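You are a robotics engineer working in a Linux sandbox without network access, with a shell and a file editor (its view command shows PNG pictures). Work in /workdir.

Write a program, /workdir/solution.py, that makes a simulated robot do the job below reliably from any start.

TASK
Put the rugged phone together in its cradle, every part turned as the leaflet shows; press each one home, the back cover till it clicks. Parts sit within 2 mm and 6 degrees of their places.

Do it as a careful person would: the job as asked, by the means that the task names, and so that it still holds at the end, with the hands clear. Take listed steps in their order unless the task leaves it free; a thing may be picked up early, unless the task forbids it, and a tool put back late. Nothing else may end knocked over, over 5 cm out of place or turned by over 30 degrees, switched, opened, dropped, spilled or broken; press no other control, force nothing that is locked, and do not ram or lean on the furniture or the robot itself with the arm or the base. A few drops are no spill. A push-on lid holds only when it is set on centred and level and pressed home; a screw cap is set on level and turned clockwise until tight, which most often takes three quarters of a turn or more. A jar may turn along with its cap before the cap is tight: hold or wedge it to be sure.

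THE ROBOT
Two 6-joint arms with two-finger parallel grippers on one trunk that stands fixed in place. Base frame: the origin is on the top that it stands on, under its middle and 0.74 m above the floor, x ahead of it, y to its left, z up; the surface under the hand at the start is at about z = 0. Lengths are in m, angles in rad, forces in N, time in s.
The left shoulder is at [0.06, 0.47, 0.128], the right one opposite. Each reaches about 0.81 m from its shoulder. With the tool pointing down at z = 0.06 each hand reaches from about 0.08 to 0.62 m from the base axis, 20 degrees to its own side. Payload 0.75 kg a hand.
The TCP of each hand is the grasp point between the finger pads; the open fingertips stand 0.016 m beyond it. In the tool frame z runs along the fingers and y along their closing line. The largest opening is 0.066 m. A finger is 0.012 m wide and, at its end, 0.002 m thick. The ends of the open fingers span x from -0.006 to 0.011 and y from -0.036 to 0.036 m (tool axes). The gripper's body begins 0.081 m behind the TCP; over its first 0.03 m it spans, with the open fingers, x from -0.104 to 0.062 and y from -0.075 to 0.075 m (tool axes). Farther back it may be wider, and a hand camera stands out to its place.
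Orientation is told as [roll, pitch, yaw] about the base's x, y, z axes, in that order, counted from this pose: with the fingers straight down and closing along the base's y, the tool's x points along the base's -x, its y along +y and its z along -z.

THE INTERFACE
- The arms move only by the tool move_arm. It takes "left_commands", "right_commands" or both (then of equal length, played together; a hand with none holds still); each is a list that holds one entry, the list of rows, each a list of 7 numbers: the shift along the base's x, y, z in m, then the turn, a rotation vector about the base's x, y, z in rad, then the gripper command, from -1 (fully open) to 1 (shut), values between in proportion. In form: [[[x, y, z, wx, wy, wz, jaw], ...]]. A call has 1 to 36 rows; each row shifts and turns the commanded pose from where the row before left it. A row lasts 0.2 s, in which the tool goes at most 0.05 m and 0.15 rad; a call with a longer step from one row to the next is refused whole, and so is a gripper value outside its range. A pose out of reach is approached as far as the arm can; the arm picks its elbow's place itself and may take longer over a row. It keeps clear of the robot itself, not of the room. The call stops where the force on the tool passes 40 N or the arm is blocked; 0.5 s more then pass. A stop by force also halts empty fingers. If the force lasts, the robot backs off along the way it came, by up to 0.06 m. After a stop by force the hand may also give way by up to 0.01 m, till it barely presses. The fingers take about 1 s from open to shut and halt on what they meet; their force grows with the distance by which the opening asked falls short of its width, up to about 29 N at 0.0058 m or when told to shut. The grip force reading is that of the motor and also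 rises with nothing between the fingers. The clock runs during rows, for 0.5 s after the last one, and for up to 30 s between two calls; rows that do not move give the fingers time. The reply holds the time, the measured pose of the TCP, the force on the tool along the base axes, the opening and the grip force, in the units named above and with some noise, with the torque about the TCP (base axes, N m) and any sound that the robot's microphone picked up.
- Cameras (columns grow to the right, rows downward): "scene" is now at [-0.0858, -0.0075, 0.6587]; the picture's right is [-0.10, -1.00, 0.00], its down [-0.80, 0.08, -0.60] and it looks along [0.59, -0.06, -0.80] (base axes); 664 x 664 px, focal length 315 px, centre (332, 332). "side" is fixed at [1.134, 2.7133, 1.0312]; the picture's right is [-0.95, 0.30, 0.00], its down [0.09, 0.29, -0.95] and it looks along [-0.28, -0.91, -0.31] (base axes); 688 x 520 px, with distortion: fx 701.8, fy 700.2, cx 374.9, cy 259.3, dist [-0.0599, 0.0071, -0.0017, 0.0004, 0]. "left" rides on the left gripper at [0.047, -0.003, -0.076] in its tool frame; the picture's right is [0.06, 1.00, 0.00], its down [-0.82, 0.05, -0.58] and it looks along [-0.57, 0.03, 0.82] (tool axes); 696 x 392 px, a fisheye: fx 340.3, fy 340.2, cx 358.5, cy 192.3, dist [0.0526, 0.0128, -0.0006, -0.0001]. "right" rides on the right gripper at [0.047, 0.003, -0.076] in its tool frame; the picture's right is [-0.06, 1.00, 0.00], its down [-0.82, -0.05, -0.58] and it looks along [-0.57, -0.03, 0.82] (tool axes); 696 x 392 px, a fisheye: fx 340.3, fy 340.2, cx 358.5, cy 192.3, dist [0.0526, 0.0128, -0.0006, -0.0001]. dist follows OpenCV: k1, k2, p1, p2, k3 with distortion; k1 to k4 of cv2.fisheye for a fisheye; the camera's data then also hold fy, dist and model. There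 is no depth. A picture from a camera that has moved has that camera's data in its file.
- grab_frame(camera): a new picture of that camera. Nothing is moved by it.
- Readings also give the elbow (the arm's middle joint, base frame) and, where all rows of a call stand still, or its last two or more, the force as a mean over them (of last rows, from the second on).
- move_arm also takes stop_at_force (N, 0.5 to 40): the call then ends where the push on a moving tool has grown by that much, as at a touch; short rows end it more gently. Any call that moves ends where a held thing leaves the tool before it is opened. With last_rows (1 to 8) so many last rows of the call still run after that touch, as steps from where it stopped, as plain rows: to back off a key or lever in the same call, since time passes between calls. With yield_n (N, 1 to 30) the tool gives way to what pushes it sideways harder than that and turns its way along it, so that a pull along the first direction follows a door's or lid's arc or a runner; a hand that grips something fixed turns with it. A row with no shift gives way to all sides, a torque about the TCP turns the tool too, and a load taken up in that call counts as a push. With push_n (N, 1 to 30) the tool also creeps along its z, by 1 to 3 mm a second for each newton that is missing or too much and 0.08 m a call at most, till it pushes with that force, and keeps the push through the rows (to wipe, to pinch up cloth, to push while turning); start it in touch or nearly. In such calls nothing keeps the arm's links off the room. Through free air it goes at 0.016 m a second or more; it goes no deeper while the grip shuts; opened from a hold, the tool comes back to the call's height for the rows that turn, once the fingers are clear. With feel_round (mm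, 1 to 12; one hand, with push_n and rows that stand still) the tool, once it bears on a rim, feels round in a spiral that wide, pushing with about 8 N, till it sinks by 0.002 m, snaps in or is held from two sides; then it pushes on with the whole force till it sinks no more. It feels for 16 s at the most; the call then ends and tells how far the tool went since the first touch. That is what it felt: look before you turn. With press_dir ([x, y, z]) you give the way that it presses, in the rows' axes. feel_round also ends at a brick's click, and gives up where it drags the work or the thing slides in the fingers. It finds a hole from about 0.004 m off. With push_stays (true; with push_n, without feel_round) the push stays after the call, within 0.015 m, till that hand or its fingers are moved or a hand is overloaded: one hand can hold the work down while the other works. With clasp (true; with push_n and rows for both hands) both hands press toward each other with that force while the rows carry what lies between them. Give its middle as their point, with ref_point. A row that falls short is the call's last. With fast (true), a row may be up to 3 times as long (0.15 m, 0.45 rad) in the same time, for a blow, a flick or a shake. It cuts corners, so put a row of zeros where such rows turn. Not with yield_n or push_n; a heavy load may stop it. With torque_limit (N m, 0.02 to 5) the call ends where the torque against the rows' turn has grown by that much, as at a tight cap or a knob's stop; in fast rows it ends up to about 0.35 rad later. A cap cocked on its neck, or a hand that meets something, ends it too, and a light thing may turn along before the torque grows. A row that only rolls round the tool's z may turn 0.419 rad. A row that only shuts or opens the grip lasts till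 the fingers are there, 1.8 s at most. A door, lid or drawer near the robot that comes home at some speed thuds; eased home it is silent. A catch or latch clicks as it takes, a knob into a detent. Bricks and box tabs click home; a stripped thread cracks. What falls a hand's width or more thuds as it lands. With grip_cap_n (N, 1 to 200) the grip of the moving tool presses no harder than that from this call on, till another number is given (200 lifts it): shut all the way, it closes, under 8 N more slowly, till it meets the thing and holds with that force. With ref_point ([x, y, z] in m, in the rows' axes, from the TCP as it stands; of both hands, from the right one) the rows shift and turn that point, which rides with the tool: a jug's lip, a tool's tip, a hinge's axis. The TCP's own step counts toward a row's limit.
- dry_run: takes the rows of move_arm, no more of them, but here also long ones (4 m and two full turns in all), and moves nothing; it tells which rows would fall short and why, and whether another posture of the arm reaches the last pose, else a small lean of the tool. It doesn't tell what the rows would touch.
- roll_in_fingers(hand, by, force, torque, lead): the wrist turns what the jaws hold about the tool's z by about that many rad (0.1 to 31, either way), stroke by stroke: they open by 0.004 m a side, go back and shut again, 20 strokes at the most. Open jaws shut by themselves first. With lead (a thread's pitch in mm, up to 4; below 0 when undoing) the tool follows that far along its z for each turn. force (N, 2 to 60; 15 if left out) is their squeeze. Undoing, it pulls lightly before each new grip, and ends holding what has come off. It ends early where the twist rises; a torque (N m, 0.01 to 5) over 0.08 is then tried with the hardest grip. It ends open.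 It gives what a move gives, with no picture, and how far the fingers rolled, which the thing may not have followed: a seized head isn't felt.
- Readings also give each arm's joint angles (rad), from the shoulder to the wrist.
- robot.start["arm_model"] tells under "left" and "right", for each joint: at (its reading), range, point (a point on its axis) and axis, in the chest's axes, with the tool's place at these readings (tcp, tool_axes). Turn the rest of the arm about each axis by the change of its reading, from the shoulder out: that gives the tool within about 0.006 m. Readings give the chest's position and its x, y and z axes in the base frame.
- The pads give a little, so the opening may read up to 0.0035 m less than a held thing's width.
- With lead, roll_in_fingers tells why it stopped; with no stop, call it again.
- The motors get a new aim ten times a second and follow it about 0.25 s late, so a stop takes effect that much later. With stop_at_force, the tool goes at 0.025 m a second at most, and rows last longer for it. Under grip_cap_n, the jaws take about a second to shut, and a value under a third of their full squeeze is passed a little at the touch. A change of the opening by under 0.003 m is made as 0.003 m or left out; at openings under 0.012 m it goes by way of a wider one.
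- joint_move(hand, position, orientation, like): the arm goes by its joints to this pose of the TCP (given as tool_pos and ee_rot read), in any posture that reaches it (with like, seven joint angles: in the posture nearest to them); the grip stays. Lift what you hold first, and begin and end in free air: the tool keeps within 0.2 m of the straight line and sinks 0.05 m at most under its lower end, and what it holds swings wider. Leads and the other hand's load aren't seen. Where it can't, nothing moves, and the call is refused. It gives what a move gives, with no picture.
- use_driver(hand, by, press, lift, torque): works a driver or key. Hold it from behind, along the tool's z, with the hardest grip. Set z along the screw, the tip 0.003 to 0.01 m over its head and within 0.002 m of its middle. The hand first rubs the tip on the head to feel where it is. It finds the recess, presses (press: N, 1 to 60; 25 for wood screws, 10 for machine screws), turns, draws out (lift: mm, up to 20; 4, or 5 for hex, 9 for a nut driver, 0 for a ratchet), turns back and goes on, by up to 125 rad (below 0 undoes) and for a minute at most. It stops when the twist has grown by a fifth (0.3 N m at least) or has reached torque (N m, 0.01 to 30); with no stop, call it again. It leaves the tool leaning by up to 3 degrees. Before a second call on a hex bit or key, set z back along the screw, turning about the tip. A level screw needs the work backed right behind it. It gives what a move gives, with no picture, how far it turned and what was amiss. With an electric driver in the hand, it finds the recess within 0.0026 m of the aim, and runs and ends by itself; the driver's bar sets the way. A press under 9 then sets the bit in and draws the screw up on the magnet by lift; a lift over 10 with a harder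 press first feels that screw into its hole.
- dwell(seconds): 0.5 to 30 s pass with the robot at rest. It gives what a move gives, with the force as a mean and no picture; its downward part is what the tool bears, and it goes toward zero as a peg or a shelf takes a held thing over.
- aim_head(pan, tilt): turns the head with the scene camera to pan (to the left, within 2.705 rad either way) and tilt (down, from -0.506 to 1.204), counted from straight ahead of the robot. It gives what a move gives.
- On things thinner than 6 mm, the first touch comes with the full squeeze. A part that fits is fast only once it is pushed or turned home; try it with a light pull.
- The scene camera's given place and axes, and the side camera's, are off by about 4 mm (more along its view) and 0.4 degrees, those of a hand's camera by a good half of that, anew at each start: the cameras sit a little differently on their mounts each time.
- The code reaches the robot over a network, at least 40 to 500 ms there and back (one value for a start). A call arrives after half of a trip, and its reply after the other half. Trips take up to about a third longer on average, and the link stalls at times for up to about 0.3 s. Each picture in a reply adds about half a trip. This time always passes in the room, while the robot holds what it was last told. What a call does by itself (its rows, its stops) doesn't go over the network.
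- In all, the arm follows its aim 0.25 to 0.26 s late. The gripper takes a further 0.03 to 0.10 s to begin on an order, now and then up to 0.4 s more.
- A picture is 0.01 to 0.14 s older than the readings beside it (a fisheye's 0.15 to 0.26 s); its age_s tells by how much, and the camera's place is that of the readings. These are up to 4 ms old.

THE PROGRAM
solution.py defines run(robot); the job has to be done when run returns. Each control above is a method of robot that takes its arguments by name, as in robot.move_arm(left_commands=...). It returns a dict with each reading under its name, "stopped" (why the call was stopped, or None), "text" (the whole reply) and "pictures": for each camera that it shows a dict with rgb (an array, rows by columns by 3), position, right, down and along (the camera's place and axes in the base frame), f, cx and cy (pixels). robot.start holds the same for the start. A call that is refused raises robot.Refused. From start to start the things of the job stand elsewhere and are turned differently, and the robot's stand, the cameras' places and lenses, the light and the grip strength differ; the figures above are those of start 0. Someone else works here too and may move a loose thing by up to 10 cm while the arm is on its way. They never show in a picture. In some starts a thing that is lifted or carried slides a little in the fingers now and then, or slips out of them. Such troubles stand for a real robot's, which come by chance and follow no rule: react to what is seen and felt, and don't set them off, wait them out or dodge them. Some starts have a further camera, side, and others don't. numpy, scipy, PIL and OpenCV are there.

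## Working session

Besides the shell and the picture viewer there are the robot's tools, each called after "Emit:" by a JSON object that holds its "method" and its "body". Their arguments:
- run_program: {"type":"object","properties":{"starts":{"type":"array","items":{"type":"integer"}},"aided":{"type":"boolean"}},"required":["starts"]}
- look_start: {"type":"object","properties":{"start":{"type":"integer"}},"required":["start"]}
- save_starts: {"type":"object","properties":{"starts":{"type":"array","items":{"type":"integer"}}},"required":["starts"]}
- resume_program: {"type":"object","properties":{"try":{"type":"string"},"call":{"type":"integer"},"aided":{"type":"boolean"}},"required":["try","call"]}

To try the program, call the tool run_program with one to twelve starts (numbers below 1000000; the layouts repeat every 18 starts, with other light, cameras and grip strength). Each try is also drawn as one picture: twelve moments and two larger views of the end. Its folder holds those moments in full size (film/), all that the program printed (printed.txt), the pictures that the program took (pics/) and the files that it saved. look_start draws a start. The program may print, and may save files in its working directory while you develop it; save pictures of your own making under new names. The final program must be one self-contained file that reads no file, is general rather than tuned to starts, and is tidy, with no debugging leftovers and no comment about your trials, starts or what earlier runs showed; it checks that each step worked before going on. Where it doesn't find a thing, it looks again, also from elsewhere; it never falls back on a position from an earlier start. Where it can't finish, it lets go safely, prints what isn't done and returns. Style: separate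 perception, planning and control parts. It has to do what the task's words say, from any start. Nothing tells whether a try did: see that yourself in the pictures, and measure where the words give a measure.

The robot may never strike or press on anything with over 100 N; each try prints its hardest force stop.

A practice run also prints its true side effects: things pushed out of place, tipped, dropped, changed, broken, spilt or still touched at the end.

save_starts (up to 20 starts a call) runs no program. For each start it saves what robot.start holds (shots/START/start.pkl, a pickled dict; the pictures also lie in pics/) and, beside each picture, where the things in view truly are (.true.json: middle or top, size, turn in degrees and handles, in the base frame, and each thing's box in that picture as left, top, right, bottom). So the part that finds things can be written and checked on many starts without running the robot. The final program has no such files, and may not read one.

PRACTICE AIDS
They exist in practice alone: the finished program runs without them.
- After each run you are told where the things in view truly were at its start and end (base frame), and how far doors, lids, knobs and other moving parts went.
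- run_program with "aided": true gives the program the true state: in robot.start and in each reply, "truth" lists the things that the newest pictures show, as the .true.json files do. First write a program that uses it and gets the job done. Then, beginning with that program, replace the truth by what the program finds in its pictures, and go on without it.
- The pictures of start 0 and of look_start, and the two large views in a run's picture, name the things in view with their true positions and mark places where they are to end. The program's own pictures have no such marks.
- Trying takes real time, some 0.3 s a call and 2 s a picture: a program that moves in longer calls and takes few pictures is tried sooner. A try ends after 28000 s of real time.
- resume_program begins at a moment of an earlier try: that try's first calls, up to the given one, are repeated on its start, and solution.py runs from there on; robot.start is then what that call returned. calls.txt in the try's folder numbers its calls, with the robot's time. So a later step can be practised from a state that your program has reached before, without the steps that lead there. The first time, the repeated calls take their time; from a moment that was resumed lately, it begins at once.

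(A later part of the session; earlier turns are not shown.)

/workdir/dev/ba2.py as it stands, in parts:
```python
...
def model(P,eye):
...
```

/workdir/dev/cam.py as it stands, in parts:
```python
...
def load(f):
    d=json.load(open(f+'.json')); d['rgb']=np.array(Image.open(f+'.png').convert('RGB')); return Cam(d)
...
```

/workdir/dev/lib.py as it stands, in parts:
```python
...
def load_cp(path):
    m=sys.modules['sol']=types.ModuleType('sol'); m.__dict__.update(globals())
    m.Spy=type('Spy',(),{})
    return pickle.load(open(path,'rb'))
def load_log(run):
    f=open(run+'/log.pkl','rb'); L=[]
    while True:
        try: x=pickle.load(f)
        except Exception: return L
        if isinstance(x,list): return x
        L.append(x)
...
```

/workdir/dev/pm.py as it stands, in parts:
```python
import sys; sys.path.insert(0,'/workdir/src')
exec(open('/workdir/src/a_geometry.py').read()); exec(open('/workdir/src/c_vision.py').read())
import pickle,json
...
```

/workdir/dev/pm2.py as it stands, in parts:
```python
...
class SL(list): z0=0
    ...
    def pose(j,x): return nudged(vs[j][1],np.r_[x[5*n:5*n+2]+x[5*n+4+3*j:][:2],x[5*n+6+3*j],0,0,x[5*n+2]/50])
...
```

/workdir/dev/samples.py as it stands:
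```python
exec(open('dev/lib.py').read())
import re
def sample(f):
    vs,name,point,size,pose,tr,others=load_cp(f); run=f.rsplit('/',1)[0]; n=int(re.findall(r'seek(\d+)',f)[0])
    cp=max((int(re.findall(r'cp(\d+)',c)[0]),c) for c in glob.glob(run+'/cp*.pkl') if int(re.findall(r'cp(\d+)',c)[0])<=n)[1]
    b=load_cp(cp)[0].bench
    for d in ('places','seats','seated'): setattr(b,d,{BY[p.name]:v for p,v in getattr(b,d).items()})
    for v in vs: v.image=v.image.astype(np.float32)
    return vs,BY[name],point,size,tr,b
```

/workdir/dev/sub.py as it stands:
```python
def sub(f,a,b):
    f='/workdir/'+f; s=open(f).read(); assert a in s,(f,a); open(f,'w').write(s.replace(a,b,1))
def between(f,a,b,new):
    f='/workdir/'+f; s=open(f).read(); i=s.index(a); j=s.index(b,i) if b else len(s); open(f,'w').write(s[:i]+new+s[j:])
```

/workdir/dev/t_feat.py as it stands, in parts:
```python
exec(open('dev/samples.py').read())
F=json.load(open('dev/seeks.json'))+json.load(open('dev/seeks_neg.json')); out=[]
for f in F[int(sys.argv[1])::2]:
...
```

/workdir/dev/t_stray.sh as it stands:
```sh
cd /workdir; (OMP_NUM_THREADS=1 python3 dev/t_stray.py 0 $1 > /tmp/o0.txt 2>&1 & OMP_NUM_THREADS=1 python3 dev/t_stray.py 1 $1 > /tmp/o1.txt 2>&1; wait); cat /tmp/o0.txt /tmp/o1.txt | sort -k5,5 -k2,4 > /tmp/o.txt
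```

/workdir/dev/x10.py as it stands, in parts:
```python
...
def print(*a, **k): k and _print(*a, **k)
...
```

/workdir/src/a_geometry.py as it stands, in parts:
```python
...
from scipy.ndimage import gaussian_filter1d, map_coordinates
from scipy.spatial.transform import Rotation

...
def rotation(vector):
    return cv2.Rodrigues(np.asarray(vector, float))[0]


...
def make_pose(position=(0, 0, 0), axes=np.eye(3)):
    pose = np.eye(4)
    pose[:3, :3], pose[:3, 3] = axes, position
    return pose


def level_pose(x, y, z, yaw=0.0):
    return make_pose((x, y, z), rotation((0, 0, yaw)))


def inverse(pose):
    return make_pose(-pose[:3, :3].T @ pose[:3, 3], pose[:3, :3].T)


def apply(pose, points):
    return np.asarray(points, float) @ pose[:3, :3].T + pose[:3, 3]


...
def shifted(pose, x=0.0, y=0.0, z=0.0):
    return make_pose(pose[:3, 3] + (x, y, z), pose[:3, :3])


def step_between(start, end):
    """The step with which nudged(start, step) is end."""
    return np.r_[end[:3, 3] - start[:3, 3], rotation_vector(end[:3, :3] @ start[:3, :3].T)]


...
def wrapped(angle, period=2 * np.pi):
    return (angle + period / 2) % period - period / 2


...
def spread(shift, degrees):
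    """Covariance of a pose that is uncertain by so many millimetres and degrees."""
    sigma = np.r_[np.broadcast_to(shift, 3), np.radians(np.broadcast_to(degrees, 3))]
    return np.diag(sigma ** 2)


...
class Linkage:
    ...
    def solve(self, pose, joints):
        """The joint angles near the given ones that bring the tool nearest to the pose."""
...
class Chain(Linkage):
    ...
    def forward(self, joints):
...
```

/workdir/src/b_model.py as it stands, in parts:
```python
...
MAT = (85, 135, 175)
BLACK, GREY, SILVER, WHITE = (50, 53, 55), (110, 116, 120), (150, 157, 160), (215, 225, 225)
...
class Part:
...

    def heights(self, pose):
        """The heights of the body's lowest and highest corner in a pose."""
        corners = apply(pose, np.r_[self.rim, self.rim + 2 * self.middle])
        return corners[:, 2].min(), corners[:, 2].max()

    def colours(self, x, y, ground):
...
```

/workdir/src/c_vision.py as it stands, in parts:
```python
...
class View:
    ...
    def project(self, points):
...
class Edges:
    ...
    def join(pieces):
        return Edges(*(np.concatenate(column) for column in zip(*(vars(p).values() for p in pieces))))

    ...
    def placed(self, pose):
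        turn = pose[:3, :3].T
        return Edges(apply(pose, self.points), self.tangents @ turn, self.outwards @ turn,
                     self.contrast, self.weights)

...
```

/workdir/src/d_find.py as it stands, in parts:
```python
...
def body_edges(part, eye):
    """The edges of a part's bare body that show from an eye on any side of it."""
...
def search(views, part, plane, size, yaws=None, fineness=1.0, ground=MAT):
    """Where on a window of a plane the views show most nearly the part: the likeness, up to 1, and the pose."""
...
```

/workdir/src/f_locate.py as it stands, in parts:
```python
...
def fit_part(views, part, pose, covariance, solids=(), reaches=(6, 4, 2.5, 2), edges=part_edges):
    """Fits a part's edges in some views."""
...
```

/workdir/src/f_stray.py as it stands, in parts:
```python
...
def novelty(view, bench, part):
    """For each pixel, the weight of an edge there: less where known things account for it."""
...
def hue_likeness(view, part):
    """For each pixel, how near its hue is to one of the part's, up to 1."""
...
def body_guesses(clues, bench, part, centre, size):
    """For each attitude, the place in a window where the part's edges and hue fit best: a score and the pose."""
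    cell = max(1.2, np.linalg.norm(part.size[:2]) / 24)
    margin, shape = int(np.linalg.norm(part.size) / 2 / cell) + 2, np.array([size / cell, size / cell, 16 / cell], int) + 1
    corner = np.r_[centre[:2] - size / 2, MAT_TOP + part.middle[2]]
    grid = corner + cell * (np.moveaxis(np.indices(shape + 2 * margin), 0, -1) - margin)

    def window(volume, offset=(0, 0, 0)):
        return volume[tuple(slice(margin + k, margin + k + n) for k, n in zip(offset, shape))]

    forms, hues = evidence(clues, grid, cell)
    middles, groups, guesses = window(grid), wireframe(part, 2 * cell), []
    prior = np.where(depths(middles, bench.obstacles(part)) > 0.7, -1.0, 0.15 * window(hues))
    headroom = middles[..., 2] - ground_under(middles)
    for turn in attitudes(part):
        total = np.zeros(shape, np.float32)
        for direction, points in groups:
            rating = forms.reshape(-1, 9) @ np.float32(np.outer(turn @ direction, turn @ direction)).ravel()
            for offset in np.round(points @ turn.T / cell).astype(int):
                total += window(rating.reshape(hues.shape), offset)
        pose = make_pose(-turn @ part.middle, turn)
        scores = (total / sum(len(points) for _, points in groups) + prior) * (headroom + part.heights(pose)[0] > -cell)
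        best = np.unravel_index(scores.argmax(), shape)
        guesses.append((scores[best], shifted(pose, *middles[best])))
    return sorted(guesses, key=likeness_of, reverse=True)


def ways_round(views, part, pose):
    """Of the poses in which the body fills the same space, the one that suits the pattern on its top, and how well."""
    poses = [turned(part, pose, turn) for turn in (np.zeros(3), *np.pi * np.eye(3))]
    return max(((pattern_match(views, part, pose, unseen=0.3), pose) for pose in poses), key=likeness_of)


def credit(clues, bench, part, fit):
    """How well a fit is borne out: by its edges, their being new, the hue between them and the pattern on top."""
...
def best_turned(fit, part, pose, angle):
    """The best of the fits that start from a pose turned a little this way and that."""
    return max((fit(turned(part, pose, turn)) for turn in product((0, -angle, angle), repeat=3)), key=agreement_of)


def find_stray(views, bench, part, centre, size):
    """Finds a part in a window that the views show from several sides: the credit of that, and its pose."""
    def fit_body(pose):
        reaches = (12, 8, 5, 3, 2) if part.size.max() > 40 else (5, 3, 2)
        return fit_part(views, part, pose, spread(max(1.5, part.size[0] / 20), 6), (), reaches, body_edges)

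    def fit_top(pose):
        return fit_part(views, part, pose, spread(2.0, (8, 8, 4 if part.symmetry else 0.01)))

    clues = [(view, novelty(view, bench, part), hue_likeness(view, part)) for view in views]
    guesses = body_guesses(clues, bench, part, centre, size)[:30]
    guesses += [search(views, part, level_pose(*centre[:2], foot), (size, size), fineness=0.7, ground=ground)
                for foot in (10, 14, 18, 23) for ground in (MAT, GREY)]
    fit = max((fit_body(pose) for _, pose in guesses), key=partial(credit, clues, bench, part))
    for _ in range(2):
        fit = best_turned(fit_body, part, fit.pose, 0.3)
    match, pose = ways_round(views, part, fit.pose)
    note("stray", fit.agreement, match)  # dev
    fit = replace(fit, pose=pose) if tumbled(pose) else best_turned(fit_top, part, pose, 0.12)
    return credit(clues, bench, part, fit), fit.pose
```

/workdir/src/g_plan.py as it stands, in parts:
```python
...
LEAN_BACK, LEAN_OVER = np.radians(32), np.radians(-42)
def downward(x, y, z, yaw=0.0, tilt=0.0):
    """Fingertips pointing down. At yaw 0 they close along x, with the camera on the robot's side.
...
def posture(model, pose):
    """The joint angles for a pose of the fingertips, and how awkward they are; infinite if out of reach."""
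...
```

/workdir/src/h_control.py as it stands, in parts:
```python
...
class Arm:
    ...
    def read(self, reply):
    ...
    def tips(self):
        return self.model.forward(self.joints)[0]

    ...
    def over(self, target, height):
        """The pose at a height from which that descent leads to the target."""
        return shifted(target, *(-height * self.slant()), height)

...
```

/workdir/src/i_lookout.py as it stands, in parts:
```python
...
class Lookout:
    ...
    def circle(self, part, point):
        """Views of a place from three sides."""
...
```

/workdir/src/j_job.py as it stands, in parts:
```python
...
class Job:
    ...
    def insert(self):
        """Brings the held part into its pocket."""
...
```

```bash
cd /workdir && cat > /tmp/s.py <<'E'
exec(open('dev/lib.py').read())
run='runs/028_start31'; L=load_log(run)
job=load_cp(run+'/cp885.pkl')[0]; a=job.arms[0]
print(a.chain.limits, a.chain.rest)
for n in range(846,899):
    name,kw,rep=L[n-1]
    if name=='move_arm' and 'left_commands' in kw:
        a.read(rep); print(n,len(kw['left_commands'][0]),a.joints,np.array(rep['left_joint angles']),a.tips[:3,3],rep['stopped'], [l for l in rep['text'].split('\n') if 'short' in l or 'reach' in l or 'clear' in l][:2])
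E
python3 /tmp/s.py; ls runs/028_start31/film
```

```text
[[-3.05  3.05]
 [-1.82  1.22]
 [ 0.03  3.11]
 [-3.05  3.05]
 [-1.83  2.2 ]
 [-3.05  3.05]] [0.86 0.06 1.35 0.   1.76 0.86]
846 27 [ 0.9   0.14  1.85  3.01 -1.14 -0.69] [ 0.9   0.14  0.    1.85  3.01 -1.14 -0.69] [-163.52   59.02   81.42] None []
848 31 [ 1.15  0.38  1.64  2.66 -1.5   1.5 ] [ 1.15  0.38  0.    1.64  2.66 -1.5   1.5 ] [-159.7    43.37   68.51] None []
849 31 [ 0.89  0.55  1.38  3.01 -1.78  3.06] [ 0.89  0.56  0.    1.38  3.   -1.78  3.05] [-177.88   56.     64.89] None []
851 6 [ 0.89  0.59  1.38  3.01 -1.79  3.05] [ 0.89  0.59  0.    1.38  3.01 -1.78  3.05] [-180.31   54.98   51.2 ] None ['left hand out of reach, approached as far as the arm can: row 2 (row 2: joint 6 at its end (1 is at the shoulder); short by 0.01 m and 0.0 rad)']
852 5 [ 0.89  0.59  1.38  3.01 -1.78  3.06] [ 0.89  0.59  0.    1.38  3.01 -1.78  3.06] [-179.53   55.74   49.34] None ['left hand out of reach, approached as far as the arm can: row 2 (row 2: joint 6 at its end (1 is at the shoulder); short by 0.011 m and 0.052 rad)']
853 4 [ 0.89  0.6   1.38  3.01 -1.78  3.06] [ 0.89  0.6   0.    1.38  3.01 -1.78  3.06] [-178.96   55.48   47.74] None ['left hand out of reach, approached as far as the arm can: row 2 (row 2: joint 6 at its end (1 is at the shoulder); short by 0.007 m and 0.035 rad)']
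854 4 [ 0.89  0.6   1.38  3.01 -1.77  3.06] [ 0.89  0.6   0.    1.38  3.01 -1.77  3.06] [-177.82   56.44   46.44] None ['left hand out of reach, approached as far as the arm can: row 2 (row 2: joint 6 at its end (1 is at the shoulder); short by 0.007 m and 0.035 rad)']
855 6 [ 0.89  0.6   1.39  3.02 -1.76  3.06] [ 0.89  0.6   0.    1.39  3.01 -1.76  3.06] [-179.27   55.12   43.79] None ['left hand out of reach, approached as far as the arm can: row 2 (row 2: joint 6 at its end (1 is at the shoulder); short by 0.006 m and 0.017 rad)']
856 2 [ 0.88  0.61  1.39  3.02 -1.75  3.06] [ 0.89  0.61  0.    1.39  3.02 -1.75  3.06] [-179.35   54.23   39.56] None []
857 2 [ 0.89  0.61  1.39  3.02 -1.75  3.06] [ 0.89  0.61  0.    1.39  3.02 -1.75  3.06] [-178.32   53.21   37.71] None ['left hand out of reach, approached as far as the arm can: row 2 (row 2: joint 4, 6 at its end (1 is at the shoulder); short by 0.006 m and 0.017 rad)']
858 2 [ 0.89  0.62  1.39  3.02 -1.75  3.06] [ 0.89  0.62  0.    1.39  3.02 -1.75  3.06] [-177.02   51.66   32.55] None []
859 2 [ 0.9   0.63  1.39  3.02 -1.74  3.06] [ 0.9   0.63  0.    1.39  3.02 -1.74  3.06] [-176.03   50.76   30.66] None []
860 2 [ 0.9   0.63  1.39  3.02 -1.74  3.06] [ 0.9   0.63  0.    1.39  3.02 -1.74  3.06] [-174.9    50.08   29.16] None []
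862 5 [ 0.9   0.63  1.39  3.02 -1.74  3.06] [ 0.9   0.63  0.    1.39  3.02 -1.74  3.06] [-174.41   49.69   29.97] None ['left hand out of reach, approached as far as the arm can: row 1 (row 1: joint 4, 6 at its end (1 is at the shoulder); short by 0.011 m and 0.035 rad)']
863 5 [ 0.9   0.63  1.39  3.02 -1.75  3.06] [ 0.9   0.63  0.    1.39  3.02 -1.75  3.06] [-175.23   48.95   31.7 ] None ['left hand out of reach, approached as far as the arm can: row 2 (row 2: joint 4, 6 at its end (1 is at the shoulder); short by 0.005 m and 0.035 rad)']
864 5 [ 0.9   0.62  1.39  3.02 -1.75  3.06] [ 0.9   0.62  0.    1.39  3.02 -1.75  3.06] [-173.7    50.41   34.28] None ['left hand out of reach, approached as far as the arm can: row 2 (row 2: joint 4, 6 at its end (1 is at the shoulder); short by 0.004 m and 0.035 rad)']
865 5 [ 0.9   0.62  1.39  3.02 -1.75  3.06] [ 0.9   0.62  0.    1.39  3.02 -1.75  3.06] [-173.46   50.84   35.67] None ['left hand out of reach, approached as far as the arm can: row 2 (row 2: joint 4, 6 at its end (1 is at the shoulder); short by 0.003 m and 0.035 rad)']
866 5 [ 0.9   0.62  1.38  3.02 -1.75  3.06] [ 0.9   0.62  0.    1.38  3.02 -1.75  3.06] [-173.77   52.77   36.86] None ['left hand out of reach, approached as far as the arm can: row 2 (row 2: joint 4, 6 at its end (1 is at the shoulder); short by 0.003 m and 0.035 rad)']
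867 6 [ 0.89  0.62  1.4   3.02 -1.73  3.06] [ 0.89  0.62  0.    1.4   3.02 -1.73  3.06] [-177.23   53.88   32.91] None ['left hand out of reach, approached as far as the arm can: row 4 (row 4: joint 4, 6 at its end (1 is at the shoulder); short by 0.003 m and 0.017 rad)']
868 2 [ 0.89  0.62  1.4   3.02 -1.73  3.06] [ 0.89  0.62  0.    1.4   3.02 -1.73  3.06] [-177.    54.1   32.8] None []
869 2 [ 0.89  0.62  1.4   3.02 -1.73  3.06] [ 0.89  0.62  0.    1.4   3.02 -1.73  3.06] [-176.63   54.33   32.28] None []
870 2 [ 0.89  0.62  1.4   3.02 -1.73  3.06] [ 0.89  0.62  0.    1.4   3.02 -1.73  3.06] [-176.63   54.33   32.28] None ['left hand out of reach, approached as far as the arm can: row 1 (row 1: joint 4, 6 at its end (1 is at the shoulder); short by 0.005 m and 0.017 rad)']
871 2 [ 0.9   0.62  1.4   3.02 -1.73  3.06] [ 0.9   0.62  0.    1.4   3.02 -1.73  3.06] [-174.74   52.56   32.19] None []
872 2 [ 0.9   0.62  1.4   3.02 -1.73  3.06] [ 0.9   0.62  0.    1.4   3.02 -1.73  3.06] [-173.23   51.7    32.19] None []
873 2 [ 0.9   0.62  1.4   3.02 -1.72  3.06] [ 0.9   0.62  0.    1.4   3.02 -1.72  3.06] [-172.21   51.95   31.16] None []
874 2 [ 0.9   0.62  1.4   3.02 -1.72  3.06] [ 0.9   0.62  0.    1.4   3.02 -1.72  3.06] [-172.49   51.72   30.18] None []
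876 2 [ 0.9   0.63  1.4   3.02 -1.71  3.06] [ 0.9   0.63  0.    1.4   3.02 -1.71  3.06] [-171.15   52.67   26.28] None []
877 2 [ 0.9   0.63  1.4   3.02 -1.7   3.06] [ 0.9   0.63  0.    1.4   3.02 -1.7   3.06] [-170.45   53.13   23.72] None []
878 2 [ 0.9   0.63  1.41  3.02 -1.68  3.06] [ 0.9   0.63  0.    1.41  3.02 -1.68  3.06] [-171.7    52.06   19.82] None []
879 2 [ 0.9   0.63  1.42  3.02 -1.68  3.06] [ 0.9   0.63  0.    1.41  3.02 -1.68  3.06] [-171.77   51.95   18.73] None []
880 2 [ 0.9   0.63  1.42  3.02 -1.68  3.06] [ 0.9   0.64  0.    1.41  3.02 -1.68  3.06] [-171.89   52.15   17.13] None []
881 2 [ 0.9   0.64  1.42  3.02 -1.67  3.06] [ 0.9   0.64  0.    1.42  3.02 -1.67  3.06] [-171.68   52.04   15.74] None []
882 2 [ 0.9   0.64  1.42  3.02 -1.67  3.06] [ 0.9   0.64  0.    1.42  3.02 -1.67  3.06] [-171.68   52.04   15.54] None []
883 3 [ 0.9   0.64  1.42  3.02 -1.67  3.06] [ 0.9   0.64  0.    1.42  3.02 -1.67  3.06] [-171.58   52.04   15.64] None []
884 10 [ 0.9   0.58  1.39  3.02 -1.74  3.06] [ 0.9   0.58  0.    1.39  3.02 -1.74  3.06] [-169.85   53.33   48.42] None []
886 22 [ 0.89  0.23  1.86  3.01 -1.11  3.04] [ 0.89  0.23  0.    1.86  3.01 -1.11  3.04] [-174.87   56.65   43.72] None ['left hand out of reach, approached as far as the arm can: row 19 (row 19: joint 4, 6 at its end (1 is at the shoulder); short by 0.001 m and 0.07 rad)']
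887 3 [ 0.89  0.23  1.86  3.01 -1.11  3.04] [ 0.89  0.23  0.    1.86  3.01 -1.11  3.04] [-174.97   56.64   43.82] None []
888 27 [ 0.89  0.11  2.04  3.   -0.84  3.05] [ 0.89  0.11  0.    2.04  3.   -0.84  3.05] [-173.9    56.13   42.3 ] None ['left hand out of reach, approached as far as the arm can: row 10 (row 10: joint 4, 6 at its end (1 is at the shoulder); short by 0.001 m and 0.07 rad)']
889 24 [ 0.89  0.05  2.15  2.99 -0.67  3.05] [ 0.89  0.06  0.    2.15  3.   -0.67  3.05] [-172.91   55.47   40.08] None ['left hand out of reach, approached as far as the arm can: row 8 (row 8: joint 4, 6 at its end (1 is at the shoulder); short by 0.001 m and 0.052 rad)']
890 19 [ 0.91  0.    2.28  2.98 -0.45  3.06] [ 0.91  0.01  0.    2.28  2.98 -0.45  3.07] [-168.77   49.64   36.12] None ['left hand out of reach, approached as far as the arm can: row 9 (row 9: joint 4, 6 at its end (1 is at the shoulder); short by 0.001 m and 0.052 rad)']
891 14 [ 0.92 -0.03  2.35  2.95 -0.3   3.06] [ 0.92 -0.02  0.    2.35  2.95 -0.3   3.06] [-165.7    48.45   37.68] None ['left hand out of reach, approached as far as the arm can: row 8 (row 8: joint 4, 6 at its end (1 is at the shoulder); short by 0.001 m and 0.052 rad)']
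892 12 [ 0.92 -0.06  2.38  2.93 -0.24  3.06] [ 0.93 -0.07  0.    2.38  2.93 -0.24  3.07] [-160.77   48.24   50.18] None ['left hand out of reach, approached as far as the arm can: row 5 (row 5: joint 4, 6 at its end (1 is at the shoulder); short by 0.002 m and 0.052 rad)']
893 13 [ 0.92 -0.06  2.39  2.93 -0.22  3.03] [ 0.93 -0.07  0.    2.4   2.92 -0.21  3.04] [-160.98   47.65   48.92] stopped in row 4 (left hand): the arm was blocked; the commanded pose is now the measured one ['left hand out of reach, approached as far as the arm can: row 3 (row 3: joint 4, 6 at its end (1 is at the shoulder); short by 0.003 m and 0.035 rad)']
894 9 [ 0.91 -0.05  2.41  2.91 -0.19  2.88] [ 0.91 -0.05  0.    2.4   2.91 -0.19  2.88] [-165.76   51.86   41.93] stopped in row 5 (left hand): the arm was blocked; the commanded pose is now the measured one []
895 3 [ 0.91 -0.07  2.4   2.91 -0.21  2.89] [ 0.91 -0.07  0.    2.4   2.91 -0.21  2.88] [-164.59   53.12   50.19] None []
896 12 [ 0.9  -0.07  2.41  2.9  -0.18  2.72] [ 0.9  -0.07  0.    2.41  2.9  -0.18  2.72] [-169.27   56.42   48.49] stopped in row 4 (left hand): the arm was blocked; the commanded pose is now the measured one ['left hand out of reach, approached as far as the arm can: row 3 (row 3: joint 4 at its end (1 is at the shoulder); short by 0.013 m and 0.052 rad)']
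897 15 [ 0.89 -0.07  2.41  2.9  -0.18  2.59] [ 0.89 -0.07  0.    2.41  2.9  -0.18  2.59] [-171.64   59.16   48.17] None ['left hand out of reach, approached as far as the arm can: row 3 (row 3: joint 4 at its end (1 is at the shoulder); short by 0.006 m and 0.035 rad)']
898 21 [ 0.88 -0.07  2.41  2.91 -0.18  2.56] [ 0.89 -0.07  0.    2.41  2.9  -0.18  2.57] [-172.05   59.52   48.19] stopped in row 1 (left hand): the arm was blocked; the commanded pose is now the measured one []
00_0s.png
01_37s.png
02_90s.png
03_165s.png
04_286s.png
05_392s.png
06_615s.png
07_841s.png
08_1050s.png
09_1231s.png
10_1521s.png
11_1730s.png
```

```bash
cd /workdir && sed -i 's/range(846,899)/range(760,792)/' /tmp/s.py && python3 /tmp/s.py | cut -c1-260; cat > /tmp/s2.py <<'E'
exec(open('dev/lib.py').read())
for run in sorted(glob.glob('runs/028*')+glob.glob('runs/027*')):
    L=load_log(run)
    for side in ('left','right'):
        J=np.array([rep[side+'_joint angles'] for name,kw,rep in L if name=='move_arm'])
        ok=abs(J[:,4])<2
        print(run,side,J[ok].min(0),J[ok].max(0))
E
python3 /tmp/s2.py
```

```text
[[-3.05  3.05]
 [-1.82  1.22]
 [ 0.03  3.11]
 [-3.05  3.05]
 [-1.83  2.2 ]
 [-3.05  3.05]] [0.86 0.06 1.35 0.   1.76 0.86]
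760 3 [ 0.91  0.67  1.37 -0.1   1.64 -0.02] [ 0.91  0.67  0.    1.37 -0.1   1.64 -0.02] [-161.71   51.48   13.99] None []
761 10 [ 0.91  0.63  1.35 -0.1   1.7  -0.02] [ 0.91  0.62  0.    1.35 -0.1   1.7  -0.02] [-162.42   50.96   38.82] None []
763 3 [ 0.91  0.62  1.35 -0.1   1.71 -0.02] [ 0.91  0.62  0.    1.35 -0.1   1.71 -0.02] [-162.66   50.64   40.9 ] None []
764 22 [ 0.87  0.18  1.93 -0.06  0.93 -0.07] [ 0.87  0.18  0.    1.93 -0.06  0.93 -0.07] [-165.92   54.29   42.2 ] None []
765 22 [ 0.84 -0.05  2.47  1.49  0.05 -1.65] [ 0.84 -0.05  0.    2.47  1.49  0.05 -1.64] [-166.86   58.1    44.6 ] None []
766 4 [ 0.83 -0.02  2.48  1.82  0.07 -1.96] [ 0.83 -0.02  0.    2.48  1.83  0.07 -1.97] [-168.79   55.08   32.35] None []
767 3 [ 0.83 -0.04  2.48  1.94  0.06 -2.09] [ 0.83 -0.04  0.    2.48  1.92  0.07 -2.07] [-168.17   58.46   39.02] None []
768 6 [ 0.83 -0.    2.49  2.15  0.08 -2.31] [ 0.83 -0.    0.    2.49  2.17  0.08 -2.32] [-169.49   56.65   27.25] None []
769 2 [ 0.83  0.01  2.5   2.38  0.09 -2.53] [ 0.83  0.01  0.    2.5   2.37  0.09 -2.52] [-171.33   57.93   23.66] None []
770 2 [ 0.84  0.01  2.5   2.5   0.09 -2.64] [ 0.84  0.01  0.    2.5   2.5   0.1  -2.64] [-169.13   55.38   22.39] None []
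771 2 [ 0.85  0.01  2.51  2.53  0.1  -2.66] [ 0.84  0.01  0.    2.51  2.51  0.1  -2.65] [-169.77   53.72   20.9 ] None []
772 2 [ 0.84  0.01  2.51  2.5   0.1  -2.65] [ 0.84  0.01  0.    2.51  2.5   0.1  -2.65] [-170.01   53.42   20.6 ] None []
773 2 [ 0.84  0.02  2.51  2.45  0.1  -2.61] [ 0.84  0.02  0.    2.51  2.47  0.1  -2.62] [-171.43   54.24   19.32] None []
774 2 [ 0.84  0.02  2.51  2.55  0.11 -2.69] [ 0.84  0.02  0.    2.51  2.55  0.11 -2.69] [-172.1    56.2    18.35] None []
775 2 [ 0.84  0.02  2.51  2.58  0.11 -2.72] [ 0.84  0.02  0.    2.51  2.58  0.11 -2.72] [-171.66   55.32   18.35] None []
776 2 [ 0.84  0.03  2.51  2.63  0.11 -2.77] [ 0.84  0.02  0.    2.51  2.62  0.11 -2.76] [-171.05   55.34   17.18] None []
777 2 [ 0.85  0.03  2.51  2.66  0.11 -2.79] [ 0.85  0.03  0.    2.51  2.66  0.12 -2.79] [-170.44   55.46   17.24] None []
778 6 [ 0.85  0.03  2.51  2.68  0.12 -2.81] [ 0.85  0.03  0.    2.51  2.69  0.12 -2.82] [-169.49   55.36   17.51] None []
779 3 [ 0.85  0.03  2.51  2.69  0.12 -2.82] [ 0.85  0.03  0.    2.51  2.69  0.12 -2.82] [-169.51   55.14   17.27] None []
780 7 [ 0.85 -0.03  2.5   2.35  0.06 -2.49] [ 0.85 -0.03  0.    2.5   2.35  0.06 -2.49] [-168.45   56.06   36.4 ] None []
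781 11 [ 0.87 -0.14  2.49  1.79  0.02 -1.92] [ 0.87 -0.13  0.    2.48  1.79  0.02 -1.92] [-163.62   56.17   71.03] None []
782 19 [ 0.86 -0.13  2.49  1.71  0.03 -1.85] [ 0.86 -0.13  0.    2.48  1.75  0.03 -1.89] [-162.81   55.42   71.01] None ["left hand out of reach, approached as far as the arm can: row 2 (row 2: the arm can't take that pose from this posture; short by 0.003 m a
784 23 [ 0.86 -0.18  2.47  1.7   0.02 -1.81] [ 0.86 -0.18  0.    2.47  1.73  0.02 -1.84] [-159.94   61.71   92.91] None ["left hand out of reach, approached as far as the arm can: row 3 (row 3: the arm can't take that pose from this posture; short by 0.004 m a
786 23 [ 1.11 -0.02  2.1   2.48 -0.85 -1.27] [ 1.11 -0.02  0.    2.1   2.48 -0.84 -1.27] [-160.21   55.57   92.51] None []
787 22 [ 0.9   0.16  1.81  3.01 -1.2  -0.71] [ 0.9   0.16  0.    1.81  3.01 -1.2  -0.71] [-164.62   56.42   82.45] None []
789 26 [ 1.16 -0.12  1.81  3.01 -1.49 -1.96] [ 1.16 -0.12  0.    1.81  3.01 -1.48 -1.96] [-171.33  -53.71  181.81] None []
791 10 [ 0.89 -0.24  1.97  3.01 -1.46 -2.24] [ 0.89 -0.24  0.    1.97  3.01 -1.45 -2.24] [-250.    -10.73  170.54] None ['left hand out of reach, approached as far as the arm can: row 7 (row 7: joint 4 at its end (1 is at the shoulder); short by 0.012 m and 0.
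runs/027_start28 left [ 0.42 -0.27  0.    0.97 -0.25  0.91 -2.13] [1.12 0.73 0.   2.13 0.04 1.63 2.41]
runs/027_start28 right [ 0.59 -0.23  0.    0.63 -0.19  0.76 -1.89] [1.19 0.78 0.   2.16 0.24 1.73 2.74]
runs/027_start29 left [ 0.45 -0.25  0.    0.92 -0.2   0.92 -2.06] [1.1  0.74 0.   2.12 0.   1.75 2.45]
runs/027_start29 right [ 0.55 -0.23  0.    0.64 -0.13  0.78 -1.9 ] [1.16 0.78 0.   2.02 0.3  1.72 2.68]
runs/028_start30 left [ 0.5  -0.42  0.    1.04 -0.99  0.42 -2.12] [1.24 0.74 0.   2.49 1.67 1.69 2.68]
runs/028_start30 right [ 0.64 -0.34  0.    0.83 -0.08  0.85 -1.79] [1.24 0.68 0.   2.36 0.15 1.65 2.69]
runs/028_start31 left [ 0.59 -0.41  0.    0.71 -0.92  0.02 -2.2 ] [1.3  0.86 0.   2.48 1.92 1.88 2.64]
runs/028_start31 right [ 0.64 -0.35  0.    0.66 -0.    1.19 -0.36] [1.23 0.77 0.   2.03 0.05 1.7  2.67]
runs/028_start32 left [ 0.55 -0.42  0.    0.86 -0.76  0.68 -2.61] [1.35 0.79 0.   2.43 0.41 1.88 2.57]
runs/028_start32 right [ 0.41 -0.34  0.    0.54 -0.55  0.74 -1.77] [1.27 0.84 0.   2.22 0.7  1.87 2.78]
runs/028_start33 left [ 0.42 -0.25  0.    0.96 -0.51  0.2  -2.14] [1.16 0.8  0.   2.36 1.96 1.9  2.54]
runs/028_start33 right [ 0.55 -0.21  0.    0.61 -0.17  0.92 -1.98] [1.18 0.8  0.   2.05 0.29 1.8  2.56]
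```

```bash
cd /workdir && cat dev/seekview.py; cat dev/t_stray.py; head -c 600 dev/seeks.json
```

```text
exec(open('dev/lib.py').read())
rows=[]
for f in sys.argv[1:]:
    vs,name,point,size,pose,tr,others=load_cp(f); c=tr[0][:3,3] if tr else pose[:3,3]
    rows.append(np.hstack([v.flatten(level_pose(c[0],c[1],17),(110,90),3.6)[0][::-1] for v in vs]))
Image.fromarray(np.vstack(rows).astype(np.uint8)).save('/tmp/s.png')
exec(open('dev/samples.py').read())
F=json.load(open(sys.argv[2] if len(sys.argv)>2 else 'dev/seeks.json')); N=[]
note=lambda *a:N.append(a)
for f in F[int(sys.argv[1])::2]:
    vs,part,point,size,tr,b=sample(f); t=time.time()
    score,pose=find_stray(vs,b,part,point,size)
    c=apply(pose,part.middle); tl=np.degrees(np.arccos(pose[2,2])); d=np.linalg.norm(c[:2]-tr[0][:2,3])
    dy=np.degrees(wrapped(yaw_of(pose)-yaw_of(tr[0]),2*np.pi/part.symmetry)) if part.symmetry and tr[2]<50 else 0
    print('OK ' if d<2.5 and abs(tl-tr[2])<(4.5 if tr[2]<50 else 9) and abs(dy)<4 else 'BAD',f[5:8],f[14:16],f[21:25],part.name.replace(' ','_')[:9],size,tr[2],'%.0fs a%.2f %.2f d%.1f t%.0f y%.0f'%(time.time()-t,N[-1][1],score,d,tl,dy),N[-1][2],flush=True)
["runs/022_start13/seek0086.pkl", "runs/022_start13/seek0093.pkl", "runs/022_start13/seek0172.pkl", "runs/022_start13/seek0179.pkl", "runs/022_start14/seek0098.pkl", "runs/022_start14/seek0105.pkl", "runs/022_start14/seek0228.pkl", "runs/022_start14/seek0235.pkl", "runs/022_start14/seek0352.pkl", "runs/022_start14/seek0359.pkl", "runs/022_start14/seek0513.pkl", "runs/022_start14/seek0520.pkl", "runs/022_start14/seek0594.pkl", "runs/022_start14/seek0720.pkl", "runs/026_start22/seek0085.pkl", "runs/026_start22/seek0092.pkl", "runs/026_start22/seek0225.pkl", "runs/026_start22/seek0232.pkl", "runs
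```

```bash
cd /workdir && python3 dev/seekview.py runs/028_start32/seek1282.pkl runs/028_start32/seek1289.pkl runs/028_start30/seek0280.pkl runs/028_start31/seek0788.pkl
```

```text
(no output)
```

View /tmp/s.png

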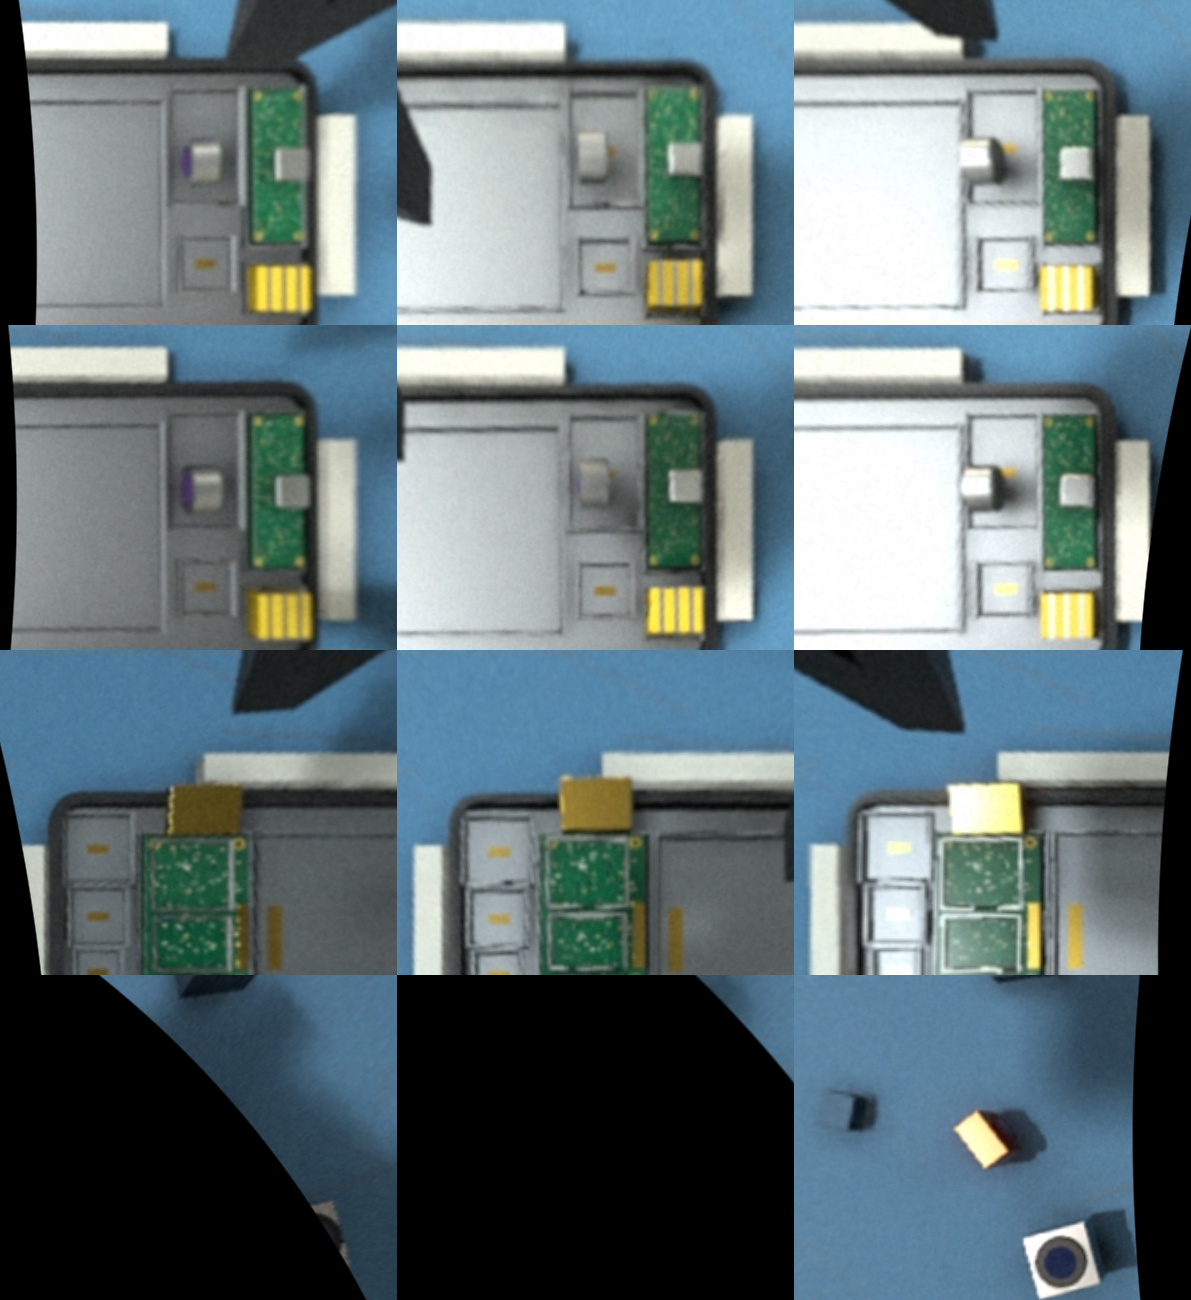

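```bash
cd /workdir && cat > /tmp/s.py <<'E'
exec(open('dev/samples.py').read())
for f in ('runs/028_start32/seek1282.pkl','runs/028_start32/seek1289.pkl','runs/028_start32/seek1345.pkl'):
    vs,part,point,size,tr,b=sample(f)
    clues = [(view, novelty(view, b, part), hue_likeness(view, part)) for view in vs]
    P=make_pose((52,12,20.5),rotation((0,-np.pi/2,0))); P=P@make_pose(-part.middle)
    fb=lambda pose: fit_part(vs, part, pose, spread(max(1.5, part.size[0] / 20), 6), (), (5,3,2), body_edges)
    fit=fb(P); print('true',fit.agreement,credit(clues,b,part,fit),apply(fit.pose,part.middle),fit.pose[:3,2])
    fit=best_turned(fb,part,fit.pose,0.3); print('true',fit.agreement,credit(clues,b,part,fit),apply(fit.pose,part.middle),fit.pose[:3,2],ways_round(vs,part,fit.pose)[0])
    g=body_guesses(clues,b,part,point,size)
    for k,(s,p) in enumerate(g):
        if k<3 or (abs(p[2,2])<0.1 and abs(p[0,2])>0.97): print(k,s,apply(p,part.middle),p[:3,2])
    ims=[]
    for v in vs:
        c=v.project(apply(fit.pose,part.middle)); k=5; e=body_edges(part,apply(inverse(fit.pose),v.position)).placed(fit.pose)
        im=cv2.warpAffine(v.image.astype(np.uint8),np.array([[k,0,200-k*c[0]],[0,k,200-k*c[1]]]),(400,400),flags=cv2.INTER_CUBIC)
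        for q in 200+k*(v.project(e.points)-c): cv2.circle(im,tuple(np.round(q).astype(int).tolist()),1,(255,0,0),-1)
        ims.append(im)
    cv2.imwrite('/tmp/a.png',np.hstack(ims)[...,::-1])
E
python3 /tmp/s.py
```

```text
true 0.5645161290322581 1.3019468207513132 [50.87 11.5  20.22] [-1.   -0.06  0.01]
true 0.6587301587301587 1.356476018353114 [50.78 11.57 19.61] [-0.99  0.11  0.07] 0.46166167
0 0.46626794 [53.07 11.62 21.15] [ 0.07 -0.25  0.97]
1 0.4515797 [53.07 11.62 19.95] [-0.03 -0.26  0.97]
2 0.44193965 [53.07 11.62 19.95] [ 0.   -0.26  0.97]
94 0.3178225 [50.67 11.62 21.15] [ 1. -0.  0.]
101 0.31375137 [50.67 11.62 21.15] [0.99 0.13 0.  ]
139 0.2952978 [50.67 11.62 21.15] [ 0.99 -0.13  0.  ]
true 0.6231884057971014 1.4216625388117805 [51.17 11.43 21.25] [-1.   -0.02 -0.01]
true 0.7028985507246377 1.3684781677481057 [50.85 11.39 21.76] [-0.99 -0.05 -0.15] 0.3
0 0.47025973 [53.09 11.45 21.15] [0. 0. 1.]
1 0.47025973 [53.09 11.45 21.15] [0. 0. 1.]
2 0.47025973 [53.09 11.45 21.15] [0. 0. 1.]
145 0.29236582 [50.69 12.65 21.15] [ 1. -0.  0.]
155 0.28203058 [50.69 11.45 22.35] [0.99 0.13 0.  ]
160 0.28022134 [50.69 11.45 21.15] [ 0.99 -0.13  0.  ]
true 0.6451612903225806 1.458004553471842 [51.12 11.4  21.07] [-1.   -0.04  0.  ]
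true 0.6691176470588235 1.3316775735686806 [50.85 11.13 22.01] [-0.99 -0.07 -0.12] 0.3
0 0.43937358 [53.07 11.62 19.95] [ 0.   -0.26  0.97]
1 0.43174222 [53.07 11.62 21.15] [ 0.07 -0.25  0.97]
2 0.41771477 [53.07 11.62 19.95] [-0.03 -0.26  0.97]
88 0.31894428 [50.67 11.62 21.15] [ 1. -0.  0.]
96 0.31323498 [50.67 11.62 21.15] [ 0.99 -0.13  0.  ]
103 0.30754137 [50.67 11.62 21.15] [0.99 0.13 0.  ]
```

View /tmp/a.png

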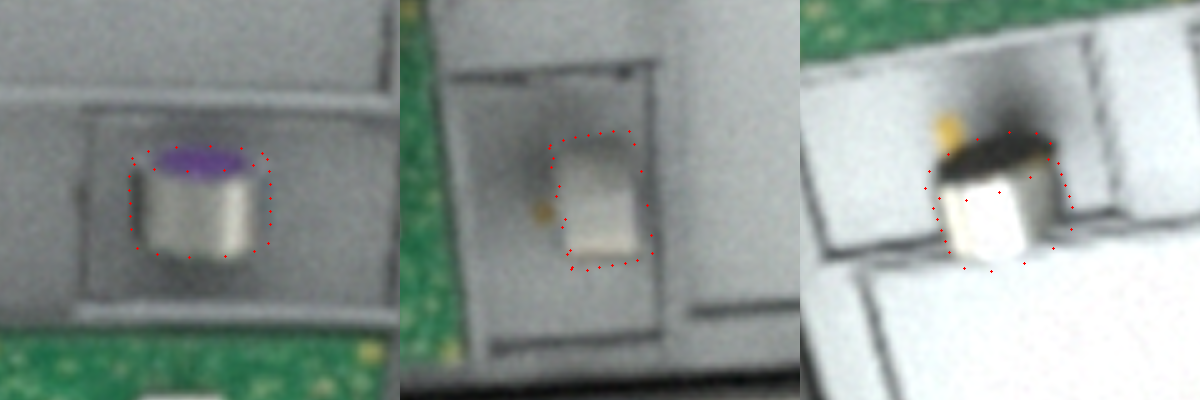

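```bash
cd /workdir && python3 - <<'E'
import sys; sys.path.insert(0,'dev')
from sub import *
between('src/g_plan.py','def posture(','def finger_room','''def posture(model, pose):
    """The joint angles for a pose of the fingertips, and how awkward they are.

    That is infinite out of reach, near a joint's limit, and where the wrist is so straight that it may flip over.
    """
    joints = model.solve(pose, model.chain.rest)
    joints[5] = wrapped(joints[5])
    tips, _, points = model.forward(joints)
    shoulder, elbow, wrist = points[[1, 2, 4]]
    stretch = np.linalg.norm(wrist - shoulder) / (np.linalg.norm(elbow - shoulder) + np.linalg.norm(wrist - elbow))
    margin = np.min((joints[:, None] - model.chain.limits) * (1, -1))
    if margin < 0.15 or stretch > 0.985 or joints[4] < 0.6 or np.linalg.norm(step_between(tips, pose)) > 0.5:
        return joints, np.inf
    return joints, (max(0.0, stretch - 0.86) / 0.02) ** 2 + (joints[5] / 2) ** 2


''')
E
grep -n "posture(" src/*.py | cut -c1-150; cat > /tmp/s.py <<'E'
exec(open('dev/lib.py').read())
for run in ('runs/028_start31/cp885.pkl','runs/028_start33/'+sorted(x.split('/')[-1] for x in glob.glob('runs/028_start33/cp*'))[0]):
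  job=load_cp(run)[0]
  holds=[downward(0,0,8,0,LEAN_OVER),downward(0,0,5,0,LEAN_BACK)]
  for y in range(140,-81,-30):
    print('%4d'%y,' | '.join(' '.join(''.join(c if all(posture(a.model,shifted(level_pose(x,y,10,yaw)@h,z=20))[1]<4 for h in holds) else '.' for c,yaw in zip('0+-',(0,np.pi/2,-np.pi/2))) for x in range(-320,321,40)) for a in job.arms))
E
python3 /tmp/s.py
```

```text
src/g_plan.py:23:def posture(model, pose):
src/g_plan.py:79:            cost += sum(posture(arm.model, shifted(place @ grasp.hold, z=20))[1] for place in places)
src/g_plan.py:140:                and all(posture(model, shifted(spot @ hold, z=20))[1] < 4 for hold in holds)):
src/g_plan.py:149:        sides = [min(((posture(arm.model, pose)[1] + (tilt / 8) ** 2, pose) for tilt in (0, 10, -10, 20, -20)
 140 .+- .+- .+- 0+- ..- ... ... ... ... ... ... ... ... ... ... ... ... | ... ... ... ... ... ... ... ... ... ... ... ... ... .+. .+- .+- .+-
 110 .+- .+- .+- 0+- 0+- ... ... ... ... ... ... ... ... ... ... ... ... | ... ... ... ... ... ... ... ... ... ... ... ... 0.. 0+- 0+- .+- .+-
  80 .+- .+- 0+- 0+- 0+- 0.- ... ... ... ... ... ... ... ... ... ... ... | ... ... ... ... ... ... ... ... ... ... ... ... 0+. 0+- 0+- 0+- .+-
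  50 .+- 0+- 0+- 0+- 0+- 0.. 0.. ... ... ... ... ... ... ... ... ... ... | ... ... ... ... ... ... ... ... ... ... ... 0.. 0+. 0+- 0+- 0+- 0+-
  20 0+- 0+- 0+- 0+- 0.. 0.. 0.. 0.. ... ... ... ... ... ... ... ... ... | ... ... ... ... ... ... ... ... ... ... 0.. 0.. 0.. 0+. 0+- 0+- 0+-
 -10 0+- 0+- 0+- 0.- 0.. 0.. 0.. 0.. ... ... ... ... ... ... ... ... ... | ... ... ... ... ... ... ... ... ... ... 0.. 0.. 0.. 0.. 0+. 0+- 0+-
 -40 0+- 0+- 0+- 0.. 0.. 0.. 0.. 0.. 0.. ... ... ... ... ... ... ... ... | ... ... ... ... ... ... ... ... ... 0.. 0.. 0.. 0.. 0.. 0+. 0+- 0+-
 -70 0+- 0.- 0.- 0.. 0.. 0.. 0.. 0.. 0.. ... ... ... ... ... ... ... ... | ... ... ... ... ... ... ... ... ... 0.. 0.. 0.. 0.. 0.. 0.. 0+- 0+-
 140 .+- .+- .+- ..- ... ... ... ... ... ... ... ... ... ... ... ... ... | ... ... ... ... ... ... ... ... ... ... ... ... ... ... .+. .+- .+-
 110 .+- .+- .+- .+- ... ... ... ... ... ... ... ... ... ... ... ... ... | ... ... ... ... ... ... ... ... ... ... ... ... ... ... .+- .+- .+-
  80 .+- .+- .+- 0+- 0.- ... ... ... ... ... ... ... ... ... ... ... ... | ... ... ... ... ... ... ... ... ... ... ... ... ... 0+. 0+- .+- .+-
  50 .+- .+- 0+- 0+- 0+- 0.. ... ... ... ... ... ... ... ... ... ... ... | ... ... ... ... ... ... ... ... ... ... ... ... 0.. 0+- 0+- .+- .+-
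  20 .+- 0+- 0+- 0+- 0+- 0.- 0.. ... ... ... ... ... ... ... ... ... ... | ... ... ... ... ... ... ... ... ... ... ... 0.. 0+. 0+- 0+- 0+- .+-
 -10 .+- 0+- 0+- 0+- 0+- 0+- 0.. ... ... ... ... ... ... ... ... ... ... | ... ... ... ... ... ... ... ... ... ... ... 0.. 0+. 0+- 0+- 0+- 0+-
 -40 0+- 0+- 0+- 0+- 0+- 0.. 0.. 0.. ... ... ... ... ... ... ... ... ... | ... ... ... ... ... ... ... ... ... ... 0.. 0.. 0.. 0+. 0+- 0+- 0+-
 -70 0+- 0+- 0+- 0+- 0.. 0.. 0.. 0.. ... ... ... ... ... ... ... ... ... | ... ... ... ... ... ... ... ... ... ... 0.. 0.. 0.. 0.. 0+. 0+- 0+-
```

```bash
cd /workdir && python3 - <<'E'
import sys; sys.path.insert(0,'dev')
from sub import *
sub('src/b_model.py','''    def heights(self, pose):
        """The heights of the body's lowest and highest corner in a pose."""
        corners = apply(pose, np.r_[self.rim, self.rim + 2 * self.middle])
        return corners[:, 2].min(), corners[:, 2].max()
''','''    def corners(self, pose):
        return apply(pose, np.r_[self.rim, self.rim + 2 * self.middle])

    def heights(self, pose):
        """The heights of the body's lowest and highest corner in a pose."""
        return np.sort(self.corners(pose)[:, 2])[[0, -1]]
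''')
sub('src/f_stray.py','''    """For each attitude, the place in a window where the part's edges and hue fit best: a score and the pose."""''',
'''    """For each attitude, the pose in a window in which the part's edges and hue fit best; the best ones first."""''')
sub('src/f_stray.py','''    return sorted(guesses, key=likeness_of, reverse=True)
''','''    return [pose for _, pose in sorted(guesses, key=likeness_of, reverse=True)]


def distinct(part, poses, count):
    """The first so many poses in which the part's corners lie clearly elsewhere than in those before."""
    kept = []
    for pose in poses:
        gaps = (cdist(part.corners(pose), part.corners(other)).min(1).max() for other in kept)
        if len(kept) < count and all(gap > 0.12 * np.linalg.norm(part.size) for gap in gaps):
            kept.append(pose)
    return kept
''')
sub('src/f_stray.py','''    guesses = body_guesses(clues, bench, part, centre, size)[:30]
    guesses += [search(views, part, level_pose(*centre[:2], foot), (size, size), fineness=0.7, ground=ground)
                for foot in (10, 14, 18, 23) for ground in (MAT, GREY)]
    fit = max((fit_body(pose) for _, pose in guesses), key=partial(credit, clues, bench, part))''',
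'''    guesses = body_guesses(clues, bench, part, centre, size)
    guesses = guesses[:10] + distinct(part, guesses[10:], 30)
    guesses += [search(views, part, level_pose(*centre[:2], foot), (size, size), fineness=0.7, ground=ground)[1]
                for foot in (10, 14, 18, 23) for ground in (MAT, GREY)]
    fit = max((fit_body(pose) for pose in guesses), key=partial(credit, clues, bench, part))''')
sub('src/a_geometry.py','from scipy.spatial.transform','from scipy.spatial.distance import cdist\nfrom scipy.spatial.transform')
import json,glob
F=sorted(glob.glob('runs/028_start*/seek*.pkl'))
bad=['start31/seek0788','start31/seek0811','start31/seek0836','start32/seek1313','start32/seek1337','start32/seek1376','start32/seek1400','start32/seek1432','start32/seek1456']
json.dump([f for f in F if not any(b in f for b in bad)],open('dev/seeks2.json','w'))
json.dump(json.load(open('dev/seeks_neg.json'))+[f for f in F if any(b in f for b in bad)],open('dev/seeks_neg2.json','w'))
json.dump(json.load(open('dev/seeks.json'))+json.load(open('dev/seeks2.json')),open('dev/seeks_all.json','w'))
print(len(F))
E
cp /tmp/o.txt /tmp/o_old.txt; (sh dev/t_stray.sh dev/seeks_all.json; cp /tmp/o.txt /tmp/o_all.txt; sh dev/t_stray.sh dev/seeks_neg2.json; cp /tmp/o.txt /tmp/o_neg.txt) ; grep -c OK /tmp/o_all.txt; grep -v OK /tmp/o_all.txt; sort -k10,10n /tmp/o_all.txt | head -12; sort -k10,10nr /tmp/o_neg.txt | head
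```

```text
119
Still running in the background as job /tmp/bash_jobs.1000/c4f6522e2c0c (pid 3176).
```

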